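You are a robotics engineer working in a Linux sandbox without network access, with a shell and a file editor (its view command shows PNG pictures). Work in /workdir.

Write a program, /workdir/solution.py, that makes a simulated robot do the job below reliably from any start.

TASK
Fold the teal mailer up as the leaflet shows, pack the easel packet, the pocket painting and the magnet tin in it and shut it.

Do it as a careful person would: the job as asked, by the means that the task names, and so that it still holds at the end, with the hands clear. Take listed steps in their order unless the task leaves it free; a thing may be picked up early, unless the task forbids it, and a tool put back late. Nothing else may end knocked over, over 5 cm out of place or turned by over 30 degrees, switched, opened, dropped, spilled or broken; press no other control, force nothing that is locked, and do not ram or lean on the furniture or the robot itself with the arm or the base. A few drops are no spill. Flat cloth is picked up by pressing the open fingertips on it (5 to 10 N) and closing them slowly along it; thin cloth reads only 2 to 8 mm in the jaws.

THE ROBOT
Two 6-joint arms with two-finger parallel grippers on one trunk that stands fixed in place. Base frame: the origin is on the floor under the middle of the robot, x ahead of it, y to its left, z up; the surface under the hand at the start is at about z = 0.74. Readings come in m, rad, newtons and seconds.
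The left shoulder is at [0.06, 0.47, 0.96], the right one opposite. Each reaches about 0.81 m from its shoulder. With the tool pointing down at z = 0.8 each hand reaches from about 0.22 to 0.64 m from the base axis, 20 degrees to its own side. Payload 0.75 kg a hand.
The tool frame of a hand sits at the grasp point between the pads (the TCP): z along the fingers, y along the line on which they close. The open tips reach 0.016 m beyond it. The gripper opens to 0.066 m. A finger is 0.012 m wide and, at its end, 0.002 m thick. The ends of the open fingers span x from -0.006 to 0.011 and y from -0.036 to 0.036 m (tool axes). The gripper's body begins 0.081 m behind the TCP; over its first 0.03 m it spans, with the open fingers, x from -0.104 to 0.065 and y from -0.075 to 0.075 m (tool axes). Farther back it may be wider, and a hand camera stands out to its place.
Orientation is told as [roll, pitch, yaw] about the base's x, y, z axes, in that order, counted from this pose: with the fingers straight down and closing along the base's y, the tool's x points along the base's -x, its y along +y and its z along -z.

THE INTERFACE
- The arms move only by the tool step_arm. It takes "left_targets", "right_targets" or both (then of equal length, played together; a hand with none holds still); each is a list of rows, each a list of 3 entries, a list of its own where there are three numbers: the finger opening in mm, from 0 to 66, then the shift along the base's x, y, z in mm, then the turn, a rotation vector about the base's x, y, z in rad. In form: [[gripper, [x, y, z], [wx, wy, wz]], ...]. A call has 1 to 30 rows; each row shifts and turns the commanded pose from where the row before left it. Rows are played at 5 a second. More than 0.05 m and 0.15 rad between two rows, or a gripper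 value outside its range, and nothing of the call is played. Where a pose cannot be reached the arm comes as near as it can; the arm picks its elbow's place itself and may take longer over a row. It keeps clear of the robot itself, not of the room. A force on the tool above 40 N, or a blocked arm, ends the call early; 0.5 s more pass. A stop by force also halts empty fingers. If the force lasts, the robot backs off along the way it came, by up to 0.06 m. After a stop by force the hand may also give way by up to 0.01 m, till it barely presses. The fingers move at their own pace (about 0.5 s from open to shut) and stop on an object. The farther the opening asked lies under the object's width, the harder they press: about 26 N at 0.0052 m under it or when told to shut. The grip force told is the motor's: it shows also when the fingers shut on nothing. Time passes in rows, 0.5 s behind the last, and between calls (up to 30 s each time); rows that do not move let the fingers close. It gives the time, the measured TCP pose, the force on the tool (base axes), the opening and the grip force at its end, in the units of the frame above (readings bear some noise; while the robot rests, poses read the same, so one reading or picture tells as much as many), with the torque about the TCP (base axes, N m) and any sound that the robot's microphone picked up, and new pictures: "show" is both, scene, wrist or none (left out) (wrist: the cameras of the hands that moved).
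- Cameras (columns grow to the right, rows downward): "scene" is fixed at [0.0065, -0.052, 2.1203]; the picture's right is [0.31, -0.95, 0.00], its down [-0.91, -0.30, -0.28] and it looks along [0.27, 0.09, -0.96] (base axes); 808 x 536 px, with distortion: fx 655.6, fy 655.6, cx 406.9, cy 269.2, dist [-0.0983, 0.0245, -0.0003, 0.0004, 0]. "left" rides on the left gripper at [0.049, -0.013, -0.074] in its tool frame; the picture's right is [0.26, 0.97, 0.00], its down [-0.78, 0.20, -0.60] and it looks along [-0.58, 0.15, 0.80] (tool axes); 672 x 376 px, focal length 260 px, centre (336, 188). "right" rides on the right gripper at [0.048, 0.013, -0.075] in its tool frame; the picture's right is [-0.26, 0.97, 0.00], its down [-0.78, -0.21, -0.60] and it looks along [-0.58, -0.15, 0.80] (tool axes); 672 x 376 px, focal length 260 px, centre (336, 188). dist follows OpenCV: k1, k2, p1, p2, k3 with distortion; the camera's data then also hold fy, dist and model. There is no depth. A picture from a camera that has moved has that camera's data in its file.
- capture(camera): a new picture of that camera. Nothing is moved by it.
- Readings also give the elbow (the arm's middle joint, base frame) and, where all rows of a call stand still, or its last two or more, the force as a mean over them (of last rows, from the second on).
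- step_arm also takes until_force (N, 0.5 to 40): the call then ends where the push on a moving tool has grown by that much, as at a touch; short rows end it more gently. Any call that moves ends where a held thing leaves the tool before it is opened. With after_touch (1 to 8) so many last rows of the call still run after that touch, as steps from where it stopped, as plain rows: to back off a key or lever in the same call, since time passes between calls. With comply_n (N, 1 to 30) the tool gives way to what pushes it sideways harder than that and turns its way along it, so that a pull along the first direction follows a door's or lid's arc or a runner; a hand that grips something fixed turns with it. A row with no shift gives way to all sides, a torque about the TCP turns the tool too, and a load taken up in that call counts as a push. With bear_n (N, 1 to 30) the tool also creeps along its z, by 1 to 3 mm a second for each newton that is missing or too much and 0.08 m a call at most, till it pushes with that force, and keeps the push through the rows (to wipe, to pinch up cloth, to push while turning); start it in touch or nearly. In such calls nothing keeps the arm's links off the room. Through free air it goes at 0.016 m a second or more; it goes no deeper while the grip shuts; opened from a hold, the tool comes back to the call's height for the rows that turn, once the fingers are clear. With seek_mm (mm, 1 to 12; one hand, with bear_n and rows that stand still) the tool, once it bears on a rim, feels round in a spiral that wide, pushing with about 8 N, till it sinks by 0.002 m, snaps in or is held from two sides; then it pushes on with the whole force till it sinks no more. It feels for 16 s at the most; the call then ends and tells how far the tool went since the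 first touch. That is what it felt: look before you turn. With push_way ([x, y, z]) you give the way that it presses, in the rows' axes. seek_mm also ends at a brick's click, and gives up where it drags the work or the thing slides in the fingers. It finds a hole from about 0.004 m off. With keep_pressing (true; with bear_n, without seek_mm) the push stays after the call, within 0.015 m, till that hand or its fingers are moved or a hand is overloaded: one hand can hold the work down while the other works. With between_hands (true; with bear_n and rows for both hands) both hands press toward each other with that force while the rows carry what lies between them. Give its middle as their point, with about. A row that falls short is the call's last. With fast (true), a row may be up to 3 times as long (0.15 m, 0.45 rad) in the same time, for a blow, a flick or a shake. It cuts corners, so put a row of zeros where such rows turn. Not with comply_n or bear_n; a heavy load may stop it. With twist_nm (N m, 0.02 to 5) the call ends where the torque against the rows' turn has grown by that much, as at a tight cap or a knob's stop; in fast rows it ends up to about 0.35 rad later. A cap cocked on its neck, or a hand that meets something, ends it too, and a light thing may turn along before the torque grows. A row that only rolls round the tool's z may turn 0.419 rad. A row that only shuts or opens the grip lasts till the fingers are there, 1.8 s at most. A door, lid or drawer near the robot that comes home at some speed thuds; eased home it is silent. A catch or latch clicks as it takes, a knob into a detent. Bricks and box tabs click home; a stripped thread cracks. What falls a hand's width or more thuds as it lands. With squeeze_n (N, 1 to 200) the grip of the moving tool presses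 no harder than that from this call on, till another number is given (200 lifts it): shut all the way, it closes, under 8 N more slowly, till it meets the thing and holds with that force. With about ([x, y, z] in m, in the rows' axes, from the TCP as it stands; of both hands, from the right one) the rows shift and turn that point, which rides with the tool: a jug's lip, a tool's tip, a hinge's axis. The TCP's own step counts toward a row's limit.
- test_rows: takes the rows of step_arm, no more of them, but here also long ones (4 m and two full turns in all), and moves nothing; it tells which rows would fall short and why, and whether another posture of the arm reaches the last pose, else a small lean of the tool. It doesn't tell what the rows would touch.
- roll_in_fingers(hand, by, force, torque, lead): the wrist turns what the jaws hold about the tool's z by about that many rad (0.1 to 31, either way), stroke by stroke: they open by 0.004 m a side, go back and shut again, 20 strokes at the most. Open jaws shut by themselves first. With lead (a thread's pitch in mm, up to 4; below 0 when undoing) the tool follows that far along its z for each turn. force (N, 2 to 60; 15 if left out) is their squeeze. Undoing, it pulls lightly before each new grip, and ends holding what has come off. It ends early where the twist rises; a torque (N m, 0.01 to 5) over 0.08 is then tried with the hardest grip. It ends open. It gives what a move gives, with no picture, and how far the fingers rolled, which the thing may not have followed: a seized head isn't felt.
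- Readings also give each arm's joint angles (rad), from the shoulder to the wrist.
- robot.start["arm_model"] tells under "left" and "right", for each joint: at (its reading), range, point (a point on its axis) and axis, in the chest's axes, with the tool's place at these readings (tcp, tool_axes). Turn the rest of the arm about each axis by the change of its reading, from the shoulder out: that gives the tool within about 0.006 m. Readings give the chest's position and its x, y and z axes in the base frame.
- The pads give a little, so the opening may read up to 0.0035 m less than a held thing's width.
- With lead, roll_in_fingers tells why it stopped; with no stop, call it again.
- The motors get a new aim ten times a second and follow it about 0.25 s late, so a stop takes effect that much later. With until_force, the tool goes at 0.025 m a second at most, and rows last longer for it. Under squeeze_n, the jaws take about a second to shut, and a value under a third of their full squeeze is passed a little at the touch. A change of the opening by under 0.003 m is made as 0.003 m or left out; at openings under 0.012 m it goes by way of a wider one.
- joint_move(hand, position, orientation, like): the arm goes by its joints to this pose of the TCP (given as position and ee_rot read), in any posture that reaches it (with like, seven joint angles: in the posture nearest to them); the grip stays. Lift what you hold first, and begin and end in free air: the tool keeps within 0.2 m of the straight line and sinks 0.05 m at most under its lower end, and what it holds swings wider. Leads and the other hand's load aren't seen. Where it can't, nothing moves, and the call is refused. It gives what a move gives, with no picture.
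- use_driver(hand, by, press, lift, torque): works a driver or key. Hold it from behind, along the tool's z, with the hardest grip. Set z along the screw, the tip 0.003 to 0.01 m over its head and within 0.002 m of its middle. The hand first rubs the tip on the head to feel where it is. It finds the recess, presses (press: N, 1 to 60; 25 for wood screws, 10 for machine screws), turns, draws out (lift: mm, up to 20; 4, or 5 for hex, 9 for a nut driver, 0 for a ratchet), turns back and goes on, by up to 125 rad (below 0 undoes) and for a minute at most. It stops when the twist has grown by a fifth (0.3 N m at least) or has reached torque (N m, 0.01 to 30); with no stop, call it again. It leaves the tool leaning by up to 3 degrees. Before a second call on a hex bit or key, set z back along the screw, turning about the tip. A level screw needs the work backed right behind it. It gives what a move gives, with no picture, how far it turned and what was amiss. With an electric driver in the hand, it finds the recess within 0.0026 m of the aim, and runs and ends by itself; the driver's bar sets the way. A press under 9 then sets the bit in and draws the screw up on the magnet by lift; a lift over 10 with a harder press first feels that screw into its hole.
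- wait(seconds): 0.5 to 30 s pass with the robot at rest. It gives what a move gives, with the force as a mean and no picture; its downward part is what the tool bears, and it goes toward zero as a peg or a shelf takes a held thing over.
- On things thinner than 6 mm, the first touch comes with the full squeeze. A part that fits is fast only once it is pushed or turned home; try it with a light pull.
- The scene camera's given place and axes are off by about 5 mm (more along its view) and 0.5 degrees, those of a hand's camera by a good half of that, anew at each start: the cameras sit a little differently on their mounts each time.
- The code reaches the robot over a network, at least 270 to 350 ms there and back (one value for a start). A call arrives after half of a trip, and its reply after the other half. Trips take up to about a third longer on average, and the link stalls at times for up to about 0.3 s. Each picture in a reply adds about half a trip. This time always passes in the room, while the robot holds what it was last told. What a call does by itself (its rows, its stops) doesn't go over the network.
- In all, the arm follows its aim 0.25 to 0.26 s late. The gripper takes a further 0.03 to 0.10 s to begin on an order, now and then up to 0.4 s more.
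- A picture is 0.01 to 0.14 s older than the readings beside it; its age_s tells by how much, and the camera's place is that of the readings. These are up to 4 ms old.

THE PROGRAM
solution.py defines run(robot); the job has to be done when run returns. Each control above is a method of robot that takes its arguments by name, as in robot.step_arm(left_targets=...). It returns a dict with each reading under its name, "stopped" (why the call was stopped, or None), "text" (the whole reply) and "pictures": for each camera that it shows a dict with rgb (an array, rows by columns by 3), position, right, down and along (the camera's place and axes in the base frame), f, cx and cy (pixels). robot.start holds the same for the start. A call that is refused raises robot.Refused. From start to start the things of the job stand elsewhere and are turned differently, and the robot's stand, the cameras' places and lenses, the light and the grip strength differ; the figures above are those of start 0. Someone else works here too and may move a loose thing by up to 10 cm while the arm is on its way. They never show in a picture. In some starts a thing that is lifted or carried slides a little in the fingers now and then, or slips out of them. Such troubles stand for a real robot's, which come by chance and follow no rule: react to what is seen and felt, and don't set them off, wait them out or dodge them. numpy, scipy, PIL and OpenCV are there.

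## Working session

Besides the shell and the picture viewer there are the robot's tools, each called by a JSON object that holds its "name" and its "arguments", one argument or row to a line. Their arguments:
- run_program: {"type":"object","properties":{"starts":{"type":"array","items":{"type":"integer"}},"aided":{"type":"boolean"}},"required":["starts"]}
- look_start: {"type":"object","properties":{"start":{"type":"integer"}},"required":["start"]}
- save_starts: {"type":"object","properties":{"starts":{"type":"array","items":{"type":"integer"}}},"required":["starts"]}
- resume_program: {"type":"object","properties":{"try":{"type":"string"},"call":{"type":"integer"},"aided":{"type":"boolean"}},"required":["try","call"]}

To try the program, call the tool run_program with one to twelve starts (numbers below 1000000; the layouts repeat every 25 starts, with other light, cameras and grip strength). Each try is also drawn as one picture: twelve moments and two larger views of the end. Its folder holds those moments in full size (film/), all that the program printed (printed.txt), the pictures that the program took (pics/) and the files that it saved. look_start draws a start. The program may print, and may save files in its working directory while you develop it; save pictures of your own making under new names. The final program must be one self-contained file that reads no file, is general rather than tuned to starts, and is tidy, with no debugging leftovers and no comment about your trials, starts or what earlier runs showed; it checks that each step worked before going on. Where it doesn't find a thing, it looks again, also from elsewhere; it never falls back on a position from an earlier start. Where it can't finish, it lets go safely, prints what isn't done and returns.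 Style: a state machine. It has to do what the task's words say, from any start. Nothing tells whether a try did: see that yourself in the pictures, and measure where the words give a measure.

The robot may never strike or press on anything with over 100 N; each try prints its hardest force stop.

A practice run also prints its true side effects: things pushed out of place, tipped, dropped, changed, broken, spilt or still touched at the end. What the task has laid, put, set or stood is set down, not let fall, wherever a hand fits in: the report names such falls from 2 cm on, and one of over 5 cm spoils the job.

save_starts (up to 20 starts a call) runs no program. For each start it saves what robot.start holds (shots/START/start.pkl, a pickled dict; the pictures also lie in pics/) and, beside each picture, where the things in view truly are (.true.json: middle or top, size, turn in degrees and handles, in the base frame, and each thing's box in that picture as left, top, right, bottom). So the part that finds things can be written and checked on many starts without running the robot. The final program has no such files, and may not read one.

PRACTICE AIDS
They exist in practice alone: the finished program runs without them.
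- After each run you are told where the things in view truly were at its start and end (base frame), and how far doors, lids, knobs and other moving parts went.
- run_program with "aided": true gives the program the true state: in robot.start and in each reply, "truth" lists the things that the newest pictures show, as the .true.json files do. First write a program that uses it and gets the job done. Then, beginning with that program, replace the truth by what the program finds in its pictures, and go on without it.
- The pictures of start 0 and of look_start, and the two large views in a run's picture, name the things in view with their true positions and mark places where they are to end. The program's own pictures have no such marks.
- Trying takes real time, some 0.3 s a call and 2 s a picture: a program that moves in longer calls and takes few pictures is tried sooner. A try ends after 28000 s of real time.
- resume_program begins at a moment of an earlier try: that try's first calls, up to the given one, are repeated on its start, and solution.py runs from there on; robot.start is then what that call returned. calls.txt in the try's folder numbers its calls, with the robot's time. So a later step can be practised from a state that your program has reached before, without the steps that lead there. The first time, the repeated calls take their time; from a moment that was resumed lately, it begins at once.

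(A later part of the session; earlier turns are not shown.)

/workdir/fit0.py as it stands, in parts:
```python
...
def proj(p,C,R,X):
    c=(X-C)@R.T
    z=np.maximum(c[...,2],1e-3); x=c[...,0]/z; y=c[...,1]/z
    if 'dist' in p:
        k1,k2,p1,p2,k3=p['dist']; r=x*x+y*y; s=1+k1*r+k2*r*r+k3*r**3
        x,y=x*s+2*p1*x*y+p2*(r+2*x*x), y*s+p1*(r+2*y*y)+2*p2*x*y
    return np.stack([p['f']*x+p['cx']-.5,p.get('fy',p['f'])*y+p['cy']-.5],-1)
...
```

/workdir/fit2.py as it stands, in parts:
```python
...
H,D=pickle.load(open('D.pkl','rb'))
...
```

View /workdir/v/a.png

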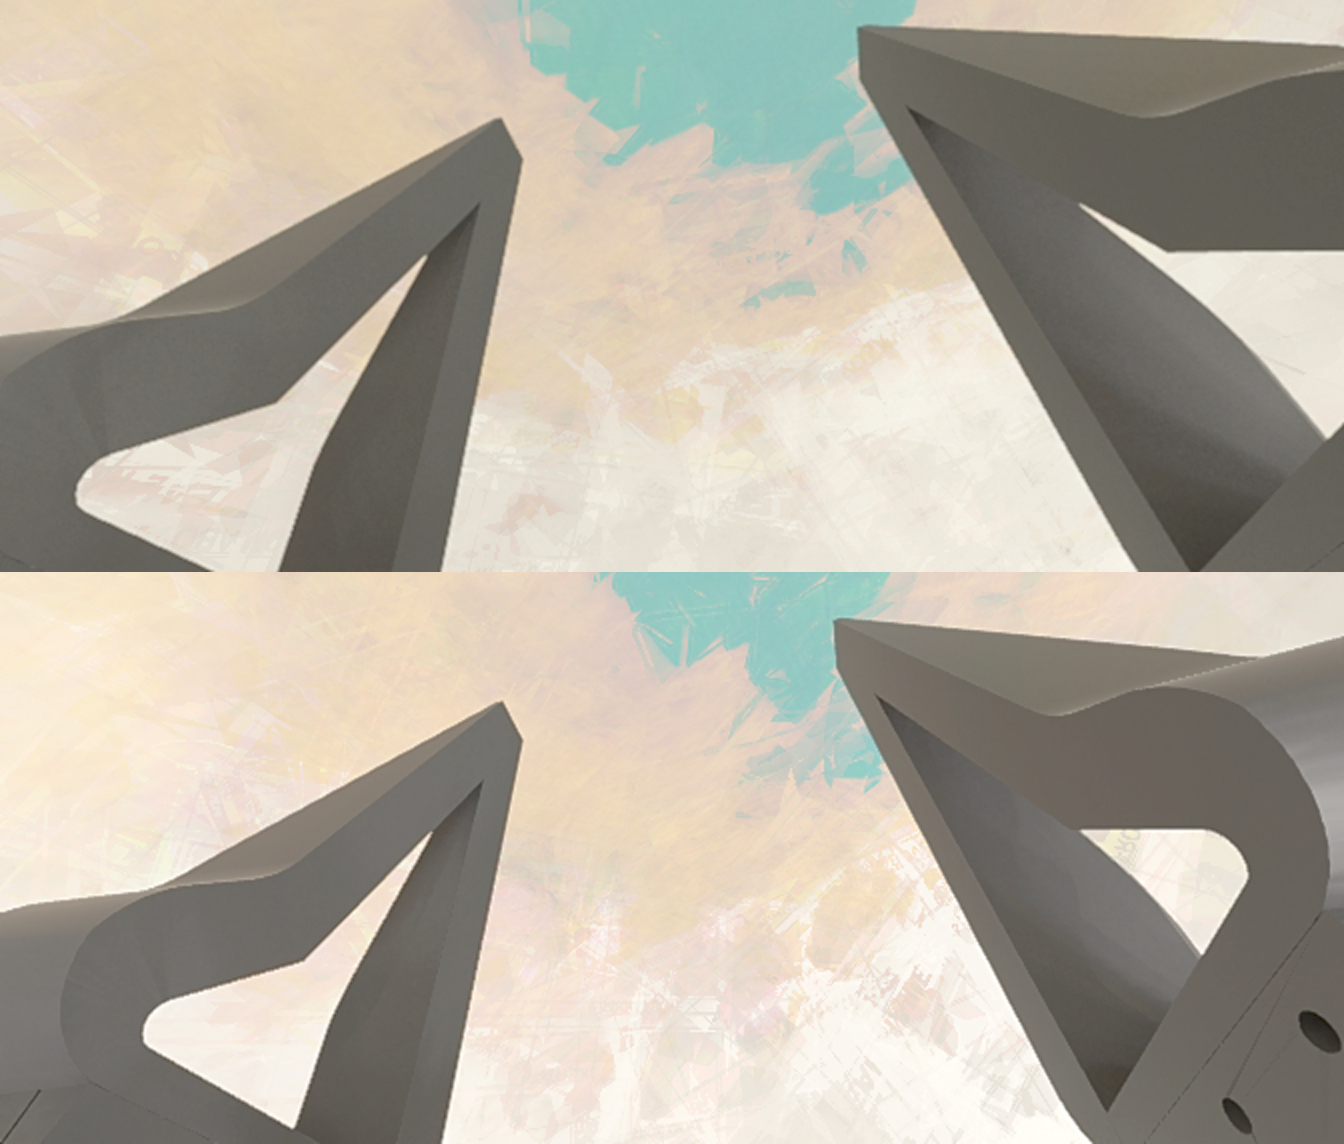

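```bash
cd /workdir; cat > fit4.py <<'E'
from fit2 import *
MT={(22,'right'):[-2.58,-1.99,2.41,.15,-.15,-.02],(22,'left'):[1.5,-.91,-2.42,-.01,.17,.01],(23,'right'):[-.78,1.39,-1.32,.28,-.2,.01],(23,'left'):[-5.2,2.82,5.27,-.25,.16,-.16],(7,'right'):[-3.41,1.09,4.05,-.11,.09,.01],(7,'left'):[2.47,2.06,-1.92,.28,-.14,.12]}
E0=np.array([[14,14,-13],[7.5,1.5,16],[7.5,0,16],[-2,0,16],[-19,4.5,-30]],float)
cams=[]
for k,V in D.items():
    C=np.mean([v['T'].T@(v['Cw']-v['P'])*1000 for v in V],0); R=np.mean([np.array([v['p'][n] for n in ('right','down','along')])@v['T'] for v in V],0)
    m=np.array(MT[k]); im=np.percentile([v['p']['rgb'][...,1] for v in V],80,axis=0).astype(np.float32)
    cams.append([V[0]['p'],C+m[:3],R@Rot.from_rotvec(np.radians(m[3:])).as_matrix().T,im,np.mean([v['r'][k[1]+'_finger_gap'] for v in V])*1000,len(cams)])
import json
for i,g in ((1,66),(2,50),(3,34),(4,20)):
    im=cv2.imread(f'runs/006_start22/pics/00{i}_right.png')[...,1].astype(np.float32); cams.append(cams[0][:3]+[im,g,0])
def P3(E,g):
    t=np.linspace(.1,.9,12)[:,None]; X=np.vstack([E[a]+(E[b]-E[a])*t for a,b in((0,1),(2,3),(3,4))])+[0,g/2,0]
    T=np.vstack([(E[b]-E[a])+0*t for a,b in((0,1),(2,3),(3,4))])
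    return np.r_[X,X*[1,-1,1]],np.r_[T,-T*[1,-1,1]]
x=np.zeros(15+18)
for rng in (15,10,5,3,3):
    M=[]
    for p,C,R,im,g,j in cams:
        X,T=P3(E0+x[:15].reshape(5,3),g); Cc=C+x[15+3*j:18+3*j]; u=proj(p,Cc,R,X); t=proj(p,Cc,R,X+T*.01)-u; n=np.c_[-t[:,1],t[:,0]]; n/=np.linalg.norm(n,axis=1)[:,None]
        s=np.arange(-rng,rng,.25); gg=(u[:,None]+n[:,None]*s[:,None]).astype(np.float32)
        v=cv2.remap(cv2.GaussianBlur(im,(0,0),1),gg[...,0],gg[...,1],cv2.INTER_CUBIC,borderMode=cv2.BORDER_REPLICATE); d=np.gradient(v,axis=1)
        M.append((u+n*s[d.argmax(1)][:,None],n*(d.max(1)>2)[:,None]))
    def f(x): return np.concatenate([((proj(p,C+x[15+3*j:18+3*j],R,P3(E0+x[:15].reshape(5,3),g)[0])-U)*n).sum(1) for (p,C,R,im,g,j),(U,n) in zip(cams,M)]+[x[:15]*.1,x[15:]*.5])
    r=least_squares(f,x,loss='soft_l1',f_scale=.5); x=r.x; print(np.median(abs(r.fun)),[int((abs(n).sum(1)>0).sum()) for U,n in M])
print(E0+x[:15].reshape(5,3)); print(x[15:].reshape(6,3))
E
python3 fit4.py
```

```text
[ WARN:0@2.776] global loadsave.cpp:275 findDecoder imread_('runs/006_start22/pics/004_right.png'): can't open/read file: check file path/integrity
Traceback (most recent call last):
  File "/workdir/fit4.py", line 11, in <module>
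    im=cv2.imread(f'runs/006_start22/pics/00{i}_right.png')[...,1].astype(np.float32); cams.append(cams[0][:3]+[im,g,0])
       ~~~~~~~~~~~~~~~~~~~~~~~~~~~~~~~~~~~~~~~~~~~~~~~~~~~~^^^^^^^
TypeError: 'NoneType' object is not subscriptable
```

```bash
cd /workdir; ls runs/006_start22/pics/*.png; python3 - <<'E'
s=open('fit4.py').read()
s=s.replace("cv2.imread(f'runs/006_start22/pics/00{i}_right.png')","pickle.load(open('runs/006_start22/log.pkl','rb'))[i-1][2]['pictures']['right']['rgb']")
open('fit4.py','w').write(s)
E
python3 fit4.py
```

```text
runs/006_start22/pics/000_left.png
runs/006_start22/pics/000_right.png
runs/006_start22/pics/000_scene.png
runs/006_start22/pics/001_right.png
runs/006_start22/pics/002_right.png
runs/006_start22/pics/003_right.png
runs/006_start22/pics/005_right.png
0.23831947505893125 [72, 72, 72, 72, 72, 72, 72, 72, 72, 72]
0.23194033435533656 [72, 72, 72, 72, 72, 72, 72, 72, 72, 72]
0.24533757842796078 [72, 72, 72, 72, 72, 72, 72, 72, 72, 72]
0.2478792512389339 [72, 72, 72, 72, 72, 72, 72, 72, 72, 72]
0.24236190004673153 [72, 72, 72, 72, 72, 72, 72, 72, 72, 72]
[[ 14.13  14.7  -12.88]
 [  8.26   2.11  16.31]
 [  7.39   0.05  16.01]
 [ -1.35  -0.07  15.89]
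 [-18.32   4.71 -30.33]]
[[-0.22 -0.45 -0.21]
 [-0.58  0.75  0.8 ]
 [-0.05  0.15 -0.6 ]
 [ 0.23 -0.7   0.2 ]
 [ 0.22  0.08 -0.71]
 [ 0.26 -0.89  0.55]]
```

```bash
cd /workdir
mkdir -p src; cat > src/a_core.py <<'E'
"""Fold the teal mailer, pack three things into it and shut it.

Lengths are in mm, crease and tool angles in degrees, joint angles in rad.
The mailer's frame has its origin on the board under the middle of the floor
panel, x towards the lid, y to the left and z up.
"""
from collections import namedtuple

import cv2
import numpy as np
from scipy.optimize import least_squares
from scipy.spatial.transform import Rotation

LEFT, RIGHT = 1, -1
NAME = {LEFT: "left", RIGHT: "right"}


class Trouble(Exception):
    """A step did not work out."""


# ---------------------------------------------------------------- geometry

def skew(v):
    return np.array([[0.0, -v[2], v[1]], [v[2], 0.0, -v[0]], [-v[1], v[0], 0.0]])


def spin(vector):
    """The rotation matrix of a rotation vector."""
    return cv2.Rodrigues(np.asarray(vector, float))[0]


def spin_of(matrix):
    """The rotation vector of a rotation matrix."""
    return Rotation.from_matrix(matrix).as_rotvec()


def rx(angle):
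    return spin([np.radians(angle), 0, 0])


def ry(angle):
    return spin([0, np.radians(angle), 0])


def rz(angle):
    return spin([0, 0, np.radians(angle)])


def sin(angle):
    return np.sin(np.radians(angle))


def cos(angle):
    return np.cos(np.radians(angle))


def unit(v):
    return v / (np.linalg.norm(v, axis=-1, keepdims=True) + 1e-12)


def frame(rotation=np.eye(3), origin=(0, 0, 0)):
    pose = np.eye(4)
    pose[:3, :3], pose[:3, 3] = rotation, origin
    return pose


def inverse(pose):
    return frame(pose[:3, :3].T, -pose[:3, :3].T @ pose[:3, 3])


def carry(pose, points):
    return np.asarray(points, float) @ pose[:3, :3].T + pose[:3, 3]


def nudge(six):
    """A small motion: three shifts in mm and a rotation vector in degrees."""
    return frame(spin(np.radians(six[3:])), six[:3])


def nudge_of(pose):
    return np.r_[pose[:3, 3], np.degrees(spin_of(pose[:3, :3]))]


def yaw_of(pose):
    return np.degrees(np.arctan2(pose[1, 0], pose[0, 0]))


DOWN = np.diag([-1.0, 1.0, -1.0])


def tool(yaw=0.0, out=0.0, back=0.0):
    """The right tool pointing down, turned by yaw, then leaning out and away from the robot."""
    return ry(back) @ rx(out) @ rz(yaw) @ DOWN


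# -------------------------------------------------------------------- arms

TIP = (3.0, 0.0, 16.0)
OPEN = 66.0

# A place for the tool's point `at`, the tool's turn, the finger gap and the force to exert.
Way = namedtuple("Way", "place turn gap at force", defaults=(None, None, TIP, (0, 0, 0)))


class Arm:
    """Kinematics of one arm, with its calibration and the state of its command."""

    JOINTS = [0, 1, 3, 4, 5, 6]
    PLAY = np.radians([0.2, 0.78, 0.6, 0.24, 0.2, 0.38])
    SAG = np.radians([0.0, 0.15, 0.17, 1.3, 0.4, 0.0])
    STIFFNESS = np.array([150.0, 380.0, 330.0, 60.0, 100.0, 20.0])

    def __init__(self, side, start):
        self.side, self.name = side, NAME[side]
        model = start["arm_model"][self.name]
        chest = np.array(start["chest position"]) * 1000
        self.axes = unit(np.array(model["axis"])[self.JOINTS])
        self.points = np.array(model["point"])[self.JOINTS] * 1000 + chest
        self.zero = np.array(model["at"])[self.JOINTS]
        self.range = np.array(model["range"])[self.JOINTS]
        self.end = frame(spin(spin_of(np.array(model["tool_axes"]).T)), np.array(model["tcp"]) * 1000 + chest)
        self.errors = np.zeros(18)
        self.read(start)
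        self.aimed = self.q.copy()
        self.command = self.chain(self.q - self.sag(self.q))[0]
        self.slack = np.zeros(6)
        self.load = np.zeros(3)
        self.gap_aimed = OPEN

    def read(self, reply):
        turn = Rotation.from_euler("xyz", reply[self.name + "_ee_rot"]).as_matrix() @ DOWN
        self.reading = frame(turn, np.array(reply[self.name + "_position"]) * 1000)
        self.q = self.solve(self.reading, np.array(reply[self.name + "_joint angles"])[self.JOINTS])[0]
        self.gap = reply[self.name + "_finger_gap"] * 1000
        self.force = np.array(reply[self.name + "_force"])

    def chain(self, q):
        """The tool's pose as the motors tell it, and a point and the axis of each joint."""
        turn, shift, points, axes = np.eye(3), np.zeros(3), [], []
        for point, axis, angle in zip(self.points, self.axes, q - self.zero):
            points.append(turn @ point + shift)
            axes.append(turn @ axis)
            turn = turn @ spin(axis * angle)
            shift = points[-1] - turn @ point
        return frame(turn, shift) @ self.end, np.array(points), np.array(axes)

    def solve(self, pose, q):
        """The joint angles near q for a pose, and by how much they miss it."""
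        for _ in range(25):
            now, points, axes = self.chain(q)
            miss = np.r_[pose[:3, 3] - now[:3, 3], 200 * spin_of(pose[:3, :3] @ now[:3, :3].T)]
            if np.linalg.norm(miss) < 0.02:
                break
            jac = np.r_[np.cross(axes, now[:3, 3] - points).T, 200 * axes.T]
            step = np.linalg.solve(jac.T @ jac + 9 * np.eye(6), jac.T @ miss)
            q = q + step * min(1.0, 0.4 / (abs(step).max() + 1e-9))
        return q, np.linalg.norm(miss)

    def sag(self, q):
        """How far the links' weight pulls each joint off its command."""
        pose, p, axes = self.chain(q)
        masses = [(1, 0.79, 0.3 * p[1] + 0.7 * p[2]), (2, 0.32, (p[2] + p[3]) / 2), (3, 0.41, (p[3] + p[4]) / 2),
                  (4, 0.115, (p[4] + p[5]) / 2), (5, 0.59, carry(pose, (-24, 0, -91)))]
        torque = np.zeros(6)
        for last, mass, centre in masses:
            lever = (centre - p[:last + 1]) * mass * 0.00981
            torque[:last + 1] += axes[:last + 1, 1] * lever[:, 0] - axes[:last + 1, 0] * lever[:, 1]
        return torque * self.SAG

    def stand(self, errors):
        foot = frame(origin=self.points[1])
        return foot @ nudge(errors[6:12]) @ inverse(foot)

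    def true_pose(self, q=None, errors=None):
        errors = self.errors if errors is None else errors
        return self.stand(errors) @ self.chain((self.q if q is None else q) + errors[:6])[0]

    def joints_for(self, pose, q):
        q, miss = self.solve(inverse(self.stand(self.errors)) @ pose, q + self.errors[:6])
        q = q - self.errors[:6]
        if miss > 0.5 or q[2] < 0.42 or (q < self.range[:, 0] + 0.03).any() or (q > self.range[:, 1] - 0.03).any():
            raise Trouble(f"a pose is out of the {self.name} arm's reach")
        return q

    def course(self, ways, speed):
        """Cut ways into steps: (joint angles, finger gap, force, the point that exerts it)."""
        steps, q, gap, load = [], self.aimed, self.gap_aimed, self.load
        pose = self.true_pose(q)
        for way in ways:
            at, turn = np.array(way.at, float), pose[:3, :3]
            begin = carry(pose, at)
            shift = np.zeros(3) if way.place is None else way.place - begin
            swing = np.zeros(3) if way.turn is None else spin_of(way.turn @ turn.T)
            gap = gap if way.gap is None else way.gap
            count = int(max(np.linalg.norm(shift) / speed, np.linalg.norm(swing) / 0.115)) + 1
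            for part in np.arange(1, count + 1) / count:
                now = spin(swing * part) @ turn
                pose = frame(now, begin + shift * part - now @ at)
                q = self.joints_for(pose, q)
                steps.append((q, gap, load + (way.force - load) * part, at))
            load = np.array(way.force, float)
        return steps

    def row(self, q, gap, load, at):
        """The row for one step, led ahead of the joints' friction, sag and give."""
        self.slack = np.clip(self.slack + (q - self.aimed) / 0.001, -1, 1)
        pose, points, axes = self.chain(q)
        give = np.cross(axes, carry(pose, at) - points) @ load / 1000 / self.STIFFNESS
        command = self.chain(q - self.sag(q) + self.slack * self.PLAY + give)[0]
        shift = command[:3, 3] - self.command[:3, 3]
        swing = spin_of(command[:3, :3] @ self.command[:3, :3].T)
        shift *= min(1.0, 49.5 / (np.linalg.norm(shift) + 1e-9))
        swing *= min(1.0, 0.149 / (np.linalg.norm(swing) + 1e-9))
        self.command = frame(spin(swing) @ self.command[:3, :3], self.command[:3, 3] + shift)
        self.aimed, self.gap_aimed, self.load = q, gap, load
        return [float(gap), shift.tolist(), swing.tolist()]


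class Rig:
    """Both arms, moved along ways that are given in the base frame."""

    def __init__(self, robot):
        self.robot, self.reply = robot, robot.start
        self.arms = {side: Arm(side, robot.start) for side in NAME}

    def call(self, control, **arguments):
        try:
            self.reply = getattr(self.robot, control)(**arguments)
        except self.robot.Refused as refusal:
            raise Trouble(f"{control} was refused: {refusal}")
        for arm in self.arms.values():
            arm.read(self.reply)
        return self.reply

    def jump(self, side, pose):
        """Go to a pose by the joints; after this the commanded pose is known exactly."""
        arm = self.arms[side]
        arm.aimed = arm.q
        q = arm.course([Way(pose[:3, 3], pose[:3, :3], at=(0, 0, 0))], 40)[-1][0]
        command = arm.chain(q - arm.sag(q))[0]
        self.call("joint_move", hand=arm.name, position=(command[:3, 3] / 1000).tolist(),
                  orientation=Rotation.from_matrix(command[:3, :3] @ DOWN).as_euler("xyz").tolist(),
                  like=np.insert(q, 2, 0.0).tolist())
        arm.command, arm.aimed, arm.slack, arm.load = command, q, np.zeros(6), np.zeros(3)

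    def move(self, ways, speed=32.0, show="none", **options):
        """Play the ways of one hand or of both, given as {side: [Way, ...]}."""
        courses = {side: self.arms[side].course(ways[side], speed) for side in ways}
        length = max(map(len, courses.values()))
        for first in range(0, length, 30):
            span = range(first, min(first + 30, length))
            rows = {NAME[side] + "_targets": [self.arms[side].row(*steps[min(i, len(steps) - 1)]) for i in span]
                    for side, steps in courses.items()}
            reply = self.call("step_arm", show=show if span.stop == length else "none", **rows, **options)
            if reply["stopped"] or "out of reach" in reply["text"]:
                for side in ways:
                    self.jump(side, self.arms[side].true_pose())
                raise Trouble(f"a move ended early: {reply['stopped'] or 'out of reach'}")
        return reply
E
cat > src/b_mailer.py <<'E'


# ------------------------------------------------------------------ mailer

BOARD_Z = 748.8
CARD = 2.9
HALF_X, HALF_Y = 54.0, 88.2

Panel = namedtuple("Panel", "parent pivot axis outline")


def mirrored(half):
    """A whole outline from its left half, anticlockwise."""
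    half = np.array(half, float)
    return np.r_[half, half[::-1] * [1, -1]]


def cut_panels():
    """The panels of the flat blank, each after the one that it hangs on."""
    panels = {
        "floor": Panel(None, (0, 0), (0, 1), mirrored([(54, 88.2), (-54, 88.2)])),
        "front": Panel("floor", (-54, 0), (0, 1), mirrored([(-54, 85), (-123, 85), (-123, 11.2), (-115, 8), (-112, 2)])),
        "back": Panel("floor", (54, 0), (0, -1), mirrored([(123, 85), (54, 85)])),
        "lid": Panel("back", (123, 0), (0, -1), mirrored([(228, 77), (123, 77)])),
        "flap": Panel("lid", (228, 0), (0, -1),
                      mirrored([(291.1, 52.3), (287.7, 63.2), (278.4, 70.8), (268.4, 72.6), (228, 72.5)])),
    }
    ear = np.array([(121.2, 85), (119.4, 110.6), (105.2, 135.2), (61, 135.2), (57.2, 131.5), (57.2, 85)])
    wing = [(222, 77), (200.4, 137.4), (170.3, 137.4), (150.3, 121.8), (136.9, 106.9), (129.8, 94.5), (124.9, 77)]
    inner = [(51.3, 164.2), (48.4, 231.8), (38, 231.8), (37, 234.8), (18, 234.8), (17, 231.8)]
    inner += [(-x, y) for x, y in inner[::-1]]
    for side, name in NAME.items():
        for part, parent, pivot, outline in (
                ("front ear", "front", 85, ear[::-1] * [-1, 1]),
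                ("back ear", "back", 85, ear),
                ("wing", "lid", 77, wing),
                ("outer", "floor", 88.2, [(55.5, 88.2), (55.5, 157.3), (-55.5, 157.3), (-55.5, 88.2)]),
                ("top", name + " outer", 157.3, [(51.5, 157.3), (51.3, 164.2), (-51.3, 164.2), (-51.5, 157.3)]),
                ("inner", name + " top", 164.2, inner)):
            outline = (np.array(outline, float) * [1, side])[::side]
            panels[f"{name} {part}"] = Panel(parent, (0, pivot * side), (side, 0), outline)
    return panels


PANELS = cut_panels()
BLANK = mirrored([
    (291.1, 52.3), (287.7, 63.2), (278.4, 70.8), (268.4, 72.6), (228, 72.5), (228, 77), (222, 77.3), (200.4, 137.4),
    (170.3, 137.4), (150.3, 121.8), (136.9, 106.9), (129.8, 94.5), (124.9, 77.3), (123, 77), (123, 85), (121.1, 85.1),
    (119.4, 110.6), (105.2, 135.2), (61, 135.2), (55.5, 131.5), (55.5, 160), (51.5, 160), (48.4, 231.8), (38, 231.8),
    (37, 234.8), (18, 234.8), (17, 231.8), (-17, 231.8), (-18, 234.8), (-37, 234.8), (-38, 231.8), (-48.4, 231.8),
    (-51.5, 160), (-55.5, 160), (-55.5, 131.5), (-61, 135.2), (-105.2, 135.2), (-119.4, 110.6), (-121.1, 85.1),
    (-123, 85), (-123, 11.2), (-115, 8), (-112, 2)])


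def panel_poses(pose, angles):
    """Where the flat blank's coordinates of each panel lie when the creases have these angles."""
    poses = {"floor": pose}
    for name, panel in PANELS.items():
        if panel.parent:
            pivot = np.array([*panel.pivot, CARD / 2])
            turn = spin(np.array([*panel.axis, 0]) * np.radians(angles[name]))
            poses[name] = poses[panel.parent] @ frame(turn, pivot - turn @ pivot)
    return poses
E
cat > src/c_vision.py <<'E'


# ----------------------------------------------------------------- cameras

class View:
    """A picture of a hand's camera, with the arm's state when it was taken."""

    def __init__(self, picture, arm):
        self.arm, self.q, self.gap = arm, arm.q, arm.gap
        self.rgb, self.f = picture["rgb"], picture["f"]
        self.centre = np.array([picture["cx"], picture["cy"]]) - 0.5
        axes = spin(spin_of(np.array([picture[key] for key in ("right", "down", "along")]).T))
        self.mount = inverse(arm.reading) @ frame(axes, np.array(picture["position"]) * 1000)

    def pose(self, errors=None):
        errors = self.arm.errors if errors is None else errors
        return self.arm.true_pose(self.q, errors) @ self.mount @ nudge(errors[12:])

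    def pixels(self, points):
        """The pixels of points that are given in the camera's frame."""
        return points[..., :2] / np.maximum(points[..., 2:], 1.0) * self.f + self.centre

    def smooth(self):
        return cv2.GaussianBlur(self.rgb.astype(np.float32), (0, 0), 0.7)


def sample(image, pixels):
    pixels = np.clip(pixels, -9, 9999).astype(np.float32)
    return cv2.remap(image, pixels[..., 0], pixels[..., 1], cv2.INTER_LINEAR)


def is_teal(rgb):
    red, green, blue = rgb[..., 0], rgb[..., 1], rgb[..., 2]
    return np.minimum(green, blue * 1.25) - red > 0.09 * (red + green + blue + 15)


def is_wood(rgb):
    red, green, blue = rgb[..., 0], rgb[..., 1], rgb[..., 2]
    return (red - blue > 0.07 * (red + green + blue + 15)) & (red > 55)


def blank_edges(step=3.0):
    """Points along the flat blank's outline and its outward normals there."""
    points, normals = [], []
    for a, b in zip(BLANK, np.roll(BLANK, -1, 0)):
        length, along = np.linalg.norm(b - a), unit(b - a)
        for distance in np.arange(2.5, length - 2.5, step) if length > 8 else ():
            points.append(a + along * distance)
            normals.append((along[1], -along[0], 0))
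    return np.array(points), np.array(normals)


def search_blank(view):
    """Where the flat blank roughly lies in a view, by trying all places and turns."""
    cell, corner = 5.0, np.array([-200.0, -700.0])
    x, y = np.meshgrid(np.arange(240) * cell + corner[0], np.arange(280) * cell + corner[1], indexing="ij")
    rgb = sample(view.smooth(), view.pixels(carry(inverse(view.pose()), np.dstack([x, y, 0 * x + BOARD_Z]))))
    votes = is_teal(rgb).astype(np.float32) - is_wood(rgb)
    best = (0.0, None)
    for yaw in range(-30, 31, 2):
        shape = np.zeros((131, 131), np.float32)
        outline = BLANK @ rz(yaw)[:2, :2].T / cell + 65
        cv2.fillPoly(shape, [np.round(outline[:, ::-1] * 16).astype(np.int32)], 1.0, shift=4)
        _, score, _, (column, row) = cv2.minMaxLoc(cv2.matchTemplate(votes, shape / shape.sum(), cv2.TM_CCORR))
        if score > best[0]:
            best = (score, frame(rz(yaw), [*(corner + cell * (np.array([row, column]) + 65)), BOARD_Z]))
    return best[1] if best[0] > 0.15 else None


def fit_blank(view, guess):
    """The camera's pose in the flat blank's frame and a weight matrix for it, or None."""
    points, normals = blank_edges()
    image, camera = view.smooth(), inverse(guess) @ view.pose()
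    for reach in (20, 14, 8, 4, 3):
        facing = ((camera[:2, 3] - points) * normals[:, :2]).sum(1) > 0
        edge = np.c_[points, np.where(facing, 0, CARD)]
        seen = carry(inverse(camera), edge)
        pixels = view.pixels(seen)
        along = unit(view.pixels(carry(inverse(camera), edge + np.cross([0, 0, 0.1], normals))) - pixels)
        across = np.c_[-along[:, 1], along[:, 0]]
        offsets = np.arange(-reach - 5, reach + 5.1, 0.5)
        rgb = sample(image, pixels[:, None] + across[:, None] * offsets[:, None])
        teal, wood, slope = is_teal(rgb), is_wood(rgb), np.gradient(rgb[..., 0], axis=1)
        score = slope[:, 10:-10] * (teal[:, :-20] | teal[:, 5:-15]) * (wood[:, 15:-5] & wood[:, 18:-2])
        found = np.flatnonzero((score.max(1) > 3) & (seen[:, 2] > 30))
        if len(found) < 80:
            return None
        near = score[found].argmax(1)[:, None] + np.arange(7, 14)
        weight = np.maximum(slope[found[:, None], near], 0) ** 2
        hits = pixels[found] + across[found] * ((offsets[near] * weight).sum(1) / weight.sum(1))[:, None]

        def misses(six):
            moved = view.pixels(carry(inverse(nudge(six)), seen[found]))
            return np.r_[((moved - hits) * across[found]).sum(1), six * reach * np.repeat([0.01, 0.035], 3)]

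        fit = least_squares(misses, np.zeros(6), loss="cauchy", f_scale=max(0.4, reach / 6), max_nfev=15)
        camera = camera @ nudge(fit.x)
    if np.mean(abs(fit.fun) < 0.6) < 0.75:
        return None
    spread = np.linalg.inv(fit.jac.T @ fit.jac) * 0.25 + np.diag(np.repeat([0.3, 0.1], 3) ** 2)
    return camera, np.linalg.cholesky(np.linalg.inv(spread)).T


FINGER_EDGES = np.array([[(14.1, 14.7, -12.9), (8.3, 2.1, 16.3)], [(7.4, 0, 16), (-1.4, 0, 16)],
                         [(-1.4, 0, 16), (-18.3, 4.7, -30.3)]])


def fit_fingers(views):
    """A function that tells how badly a camera mount error fits the open fingers' outline."""
    view = views[0]
    image = cv2.GaussianBlur(np.percentile([v.rgb[..., 1] for v in views], 80, axis=0).astype(np.float32), (0, 0), 1)
    runs = np.repeat(FINGER_EDGES[:, 1] - FINGER_EDGES[:, 0], 10, 0)
    points = np.repeat(FINGER_EDGES[:, 0], 10, 0) + runs * np.tile(np.linspace(0.1, 0.9, 10), 3)[:, None]
    points = points + [0, view.gap / 2, 0]
    points, runs = np.r_[points, points * [1, -1, 1]], np.r_[runs, runs * [-1, 1, -1]]

    def project(six, what=points):
        return view.pixels(carry(inverse(view.mount @ nudge(six)), what))

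    def misses(six):
        return ((project(six) - hits) * across).sum(1)

    shift = np.zeros(3)
    for reach in (25, 16, 8, 4, 3):
        six = np.r_[shift, 0, 0, 0]
        along = unit(project(six, points + runs * 0.01) - project(six))
        across, offsets = np.c_[-along[:, 1], along[:, 0]], np.arange(-reach, reach, 0.25)
        slope = np.gradient(np.log(sample(image, project(six)[:, None] + across[:, None] * offsets[:, None]) + 60), axis=1)
        hits = project(six) + across * offsets[slope.argmax(1)][:, None]
        shift = least_squares(lambda s: misses(np.r_[s, 0, 0, 0]), shift, loss="cauchy", f_scale=reach / 4).x
    return misses


def calibrate(sightings, pose):
    """Fit both arms' errors and the blank's pose to (view, camera pose, weight) triples."""
    arms = {view.arm.side: view.arm for view, _, _ in sightings}
    fingers = {side: fit_fingers([v for v, _, _ in sightings if v.arm.side == side]) for side in arms}
    spread = np.array([0.7, 0.4, 0.4, 2, 2, 4, 2, 2, 2, 0.25, 0.25, 0.25, 3, 3, 3, 0.25, 0.25, 0.25])

    def unpack(x):
        return pose @ nudge([x[0], x[1], 0, 0, 0, x[2]]), dict(zip(arms, x[3:].reshape(-1, 18) * spread))

    def misses(x):
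        blank, errors = unpack(x)
        parts = [weight @ nudge_of(inverse(blank @ camera) @ view.pose(errors[view.arm.side]))
                 for view, camera, weight in sightings]
        return np.concatenate(parts + [fingers[side](errors[side][12:]) * 0.3 for side in arms] + [x[3:]])

    fit = least_squares(misses, np.zeros(3 + 18 * len(arms)), loss="soft_l1", f_scale=3.0, max_nfev=20)
    blank, errors = unpack(fit.x)
    for side, arm in arms.items():
        arm.errors = errors[side]
    return blank, np.median(abs(fit.fun[:6 * len(sightings)]))
E
cat > t.py <<'E'
import pickle,time
exec(''.join(open(f'src/{n}.py').read() for n in('a_core','b_mailer','c_vision')))
np.set_printoptions(suppress=True,linewidth=200,precision=2)
for s in (22,23,7):
    L=pickle.load(open(f'runs/009_start{s}/log.pkl','rb')); st=pickle.load(open(f'shots/{s}/start.pkl','rb'))
    S={};t=time.time()
    for side in NAME:
        arm=Arm(side,st); S[side]=[]
        for tag,cmd,r in L:
            if tag==arm.name:
                arm.read(r); v=View(r['pictures'][tag],arm); g=search_blank(v); f=g is not None and fit_blank(v,g)
                if f: S[side].append((v,*f)); G=g
        print(len(S[side]),time.time()-t)
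    for sl in (slice(0,None,5),slice(1,None,4),slice(None)):
        t=time.time(); B,e=calibrate(S[1][sl]+S[-1][sl],G)
        print(s,B[:3,3],yaw_of(B),e,time.time()-t)
        for side in NAME:
            d=np.array([carry(B@c@inverse(v.mount@nudge(v.arm.errors[12:])),TIP)-carry(v.arm.true_pose(v.q),TIP) for v,c,w in S[side]])
            print('   ',S[side][0][0].arm.errors,np.percentile(np.linalg.norm(d,axis=1),[50,90]))
E
python3 t.py
```

```text
26 2.299999475479126
26 4.495407819747925
22 [334.38 -20.55 748.8 ] 0.23287321388294852 0.37373301557079974 1.3992860317230225
    [-0.01  0.   -0.    0.06 -0.02 -0.01 -0.    1.13  0.19  0.07 -0.12  0.    0.32  0.01 -2.41  0.04  0.09 -0.02] [0.72 1.63]
    [-0.    0.    0.   -0.01  0.   -0.03 -0.   -1.13  0.29 -0.17 -0.3  -0.   -1.76  0.85  4.   -0.27 -0.13  0.03] [0.62 1.02]
22 [335.04 -21.27 748.8 ] 0.18695042715441132 0.39622525433337785 1.5062267780303955
    [-0.01  0.   -0.01  0.06 -0.02 -0.01  0.    2.06  0.6  -0.02 -0.02  0.    0.1  -0.8  -2.03  0.18  0.04  0.01] [0.65 1.53]
    [-0.   -0.   -0.   -0.01  0.01 -0.03 -0.   -2.06 -0.37 -0.21 -0.16 -0.   -1.62  0.83  3.92 -0.19 -0.18  0.01] [0.81 1.17]
22 [334.88 -20.37 748.8 ] 0.2307206964833653 0.4385259480822508 4.740689992904663
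    [-0.01  0.   -0.01  0.06 -0.02 -0.01 -0.    1.76 -0.65 -0.06 -0.08  0.   -0.5   0.1  -2.87  0.16  0.22 -0.19] [0.38 0.91]
    [-0.    0.   -0.   -0.01  0.   -0.03 -0.   -1.76 -0.05 -0.11 -0.29  0.   -1.34  1.01  3.79 -0.18 -0.21  0.11] [0.4  0.67]
24 2.1505589485168457
26 4.393720865249634
23 [325.   -69.98 748.8 ] 3.9385720199405556 13.964980018936402 1.1225950717926025
    [ 0.1   0.08 -0.11 -0.06  0.02  0.28  0.   -0.03 -0.    0.   -0.   -0.   -0.01  0.12  0.13 -0.    0.    0.  ] [13.77 22.48]
    [-0.07 -0.08  0.1   0.06 -0.04 -0.11 -0.   -0.03  0.    0.    0.   -0.    0.04  0.03 -0.05 -0.    0.    0.  ] [14.67 21.72]
23 [325.01 -69.97 748.8 ] 3.7103603402482337 8.604622743159066 1.5461561679840088
    [ 0.13  0.03 -0.03 -0.04 -0.04  0.3  -0.05 -0.04 -0.02  0.   -0.   -0.    0.01  0.39  0.31 -0.    0.    0.  ] [17.7  34.76]
    [-0.12 -0.06  0.08  0.06 -0.01 -0.14  0.02 -0.09  0.03  0.    0.   -0.    0.02  0.46 -0.01 -0.   -0.   -0.  ] [17.23 31.62]
23 [329.25 -56.01 748.8 ] -0.818109813792266 1.6545406452824496 4.943378210067749
    [  0.03   0.01  -0.01  -0.02   0.     0.11   6.78 -26.18   2.81   0.17  -0.22  -0.     0.67   0.34   8.68   0.19   0.21   0.14] [1.46 2.61]
    [ -0.03   0.    -0.03   0.03  -0.03   0.03 -23.43 -28.25  -5.81   0.22   0.6    0.     1.44   2.66  -4.3   -0.36  -0.17  -0.16] [2.12 3.74]
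26 2.213510036468506
26 4.262497901916504
7 [341.66 -22.78 748.8 ] 0.8021241147183386 0.47275164817106213 1.2994952201843262
    [-0.    0.   -0.01  0.01 -0.03 -0.11  0.01  0.78 -0.38 -0.02  0.08 -0.    1.82 -1.29 -2.76 -0.17 -0.51  0.04] [0.95 2.09]
    [-0.   -0.01 -0.   -0.   -0.02  0.03  0.7  -0.59  0.06  0.07  0.32 -0.    1.68  0.    4.89  0.05  0.17  0.17] [0.49 0.85]
7 [341.27 -23.52 748.8 ] 0.7135535391714295 0.4643870784819829 1.541989803314209
    [ 0.    0.   -0.01  0.01 -0.03 -0.11 -0.    0.1  -0.39 -0.05  0.12 -0.    2.66 -0.58 -2.52 -0.13 -0.42 -0.02] [0.63 1.68]
    [-0.01 -0.01  0.   -0.   -0.02  0.03 -0.24 -0.1  -0.01  0.14  0.42 -0.    2.05  0.35  4.88  0.04  0.05  0.09] [0.77 1.55]
7 [341.91 -22.71 748.8 ] 0.858906146253672 0.45178416005869226 5.6278486251831055
    [ 0.   -0.   -0.01  0.01 -0.03 -0.1   0.05  0.56 -0.87  0.11  0.19  0.    2.76 -0.63 -3.26 -0.06 -0.64  0.28] [0.41 0.72]
    [-0.   -0.01 -0.    0.   -0.02  0.03  1.3  -0.4   0.31 -0.04  0.58  0.    1.91  0.12  4.81  0.13  0.05  0.12] [0.39 0.82]
```

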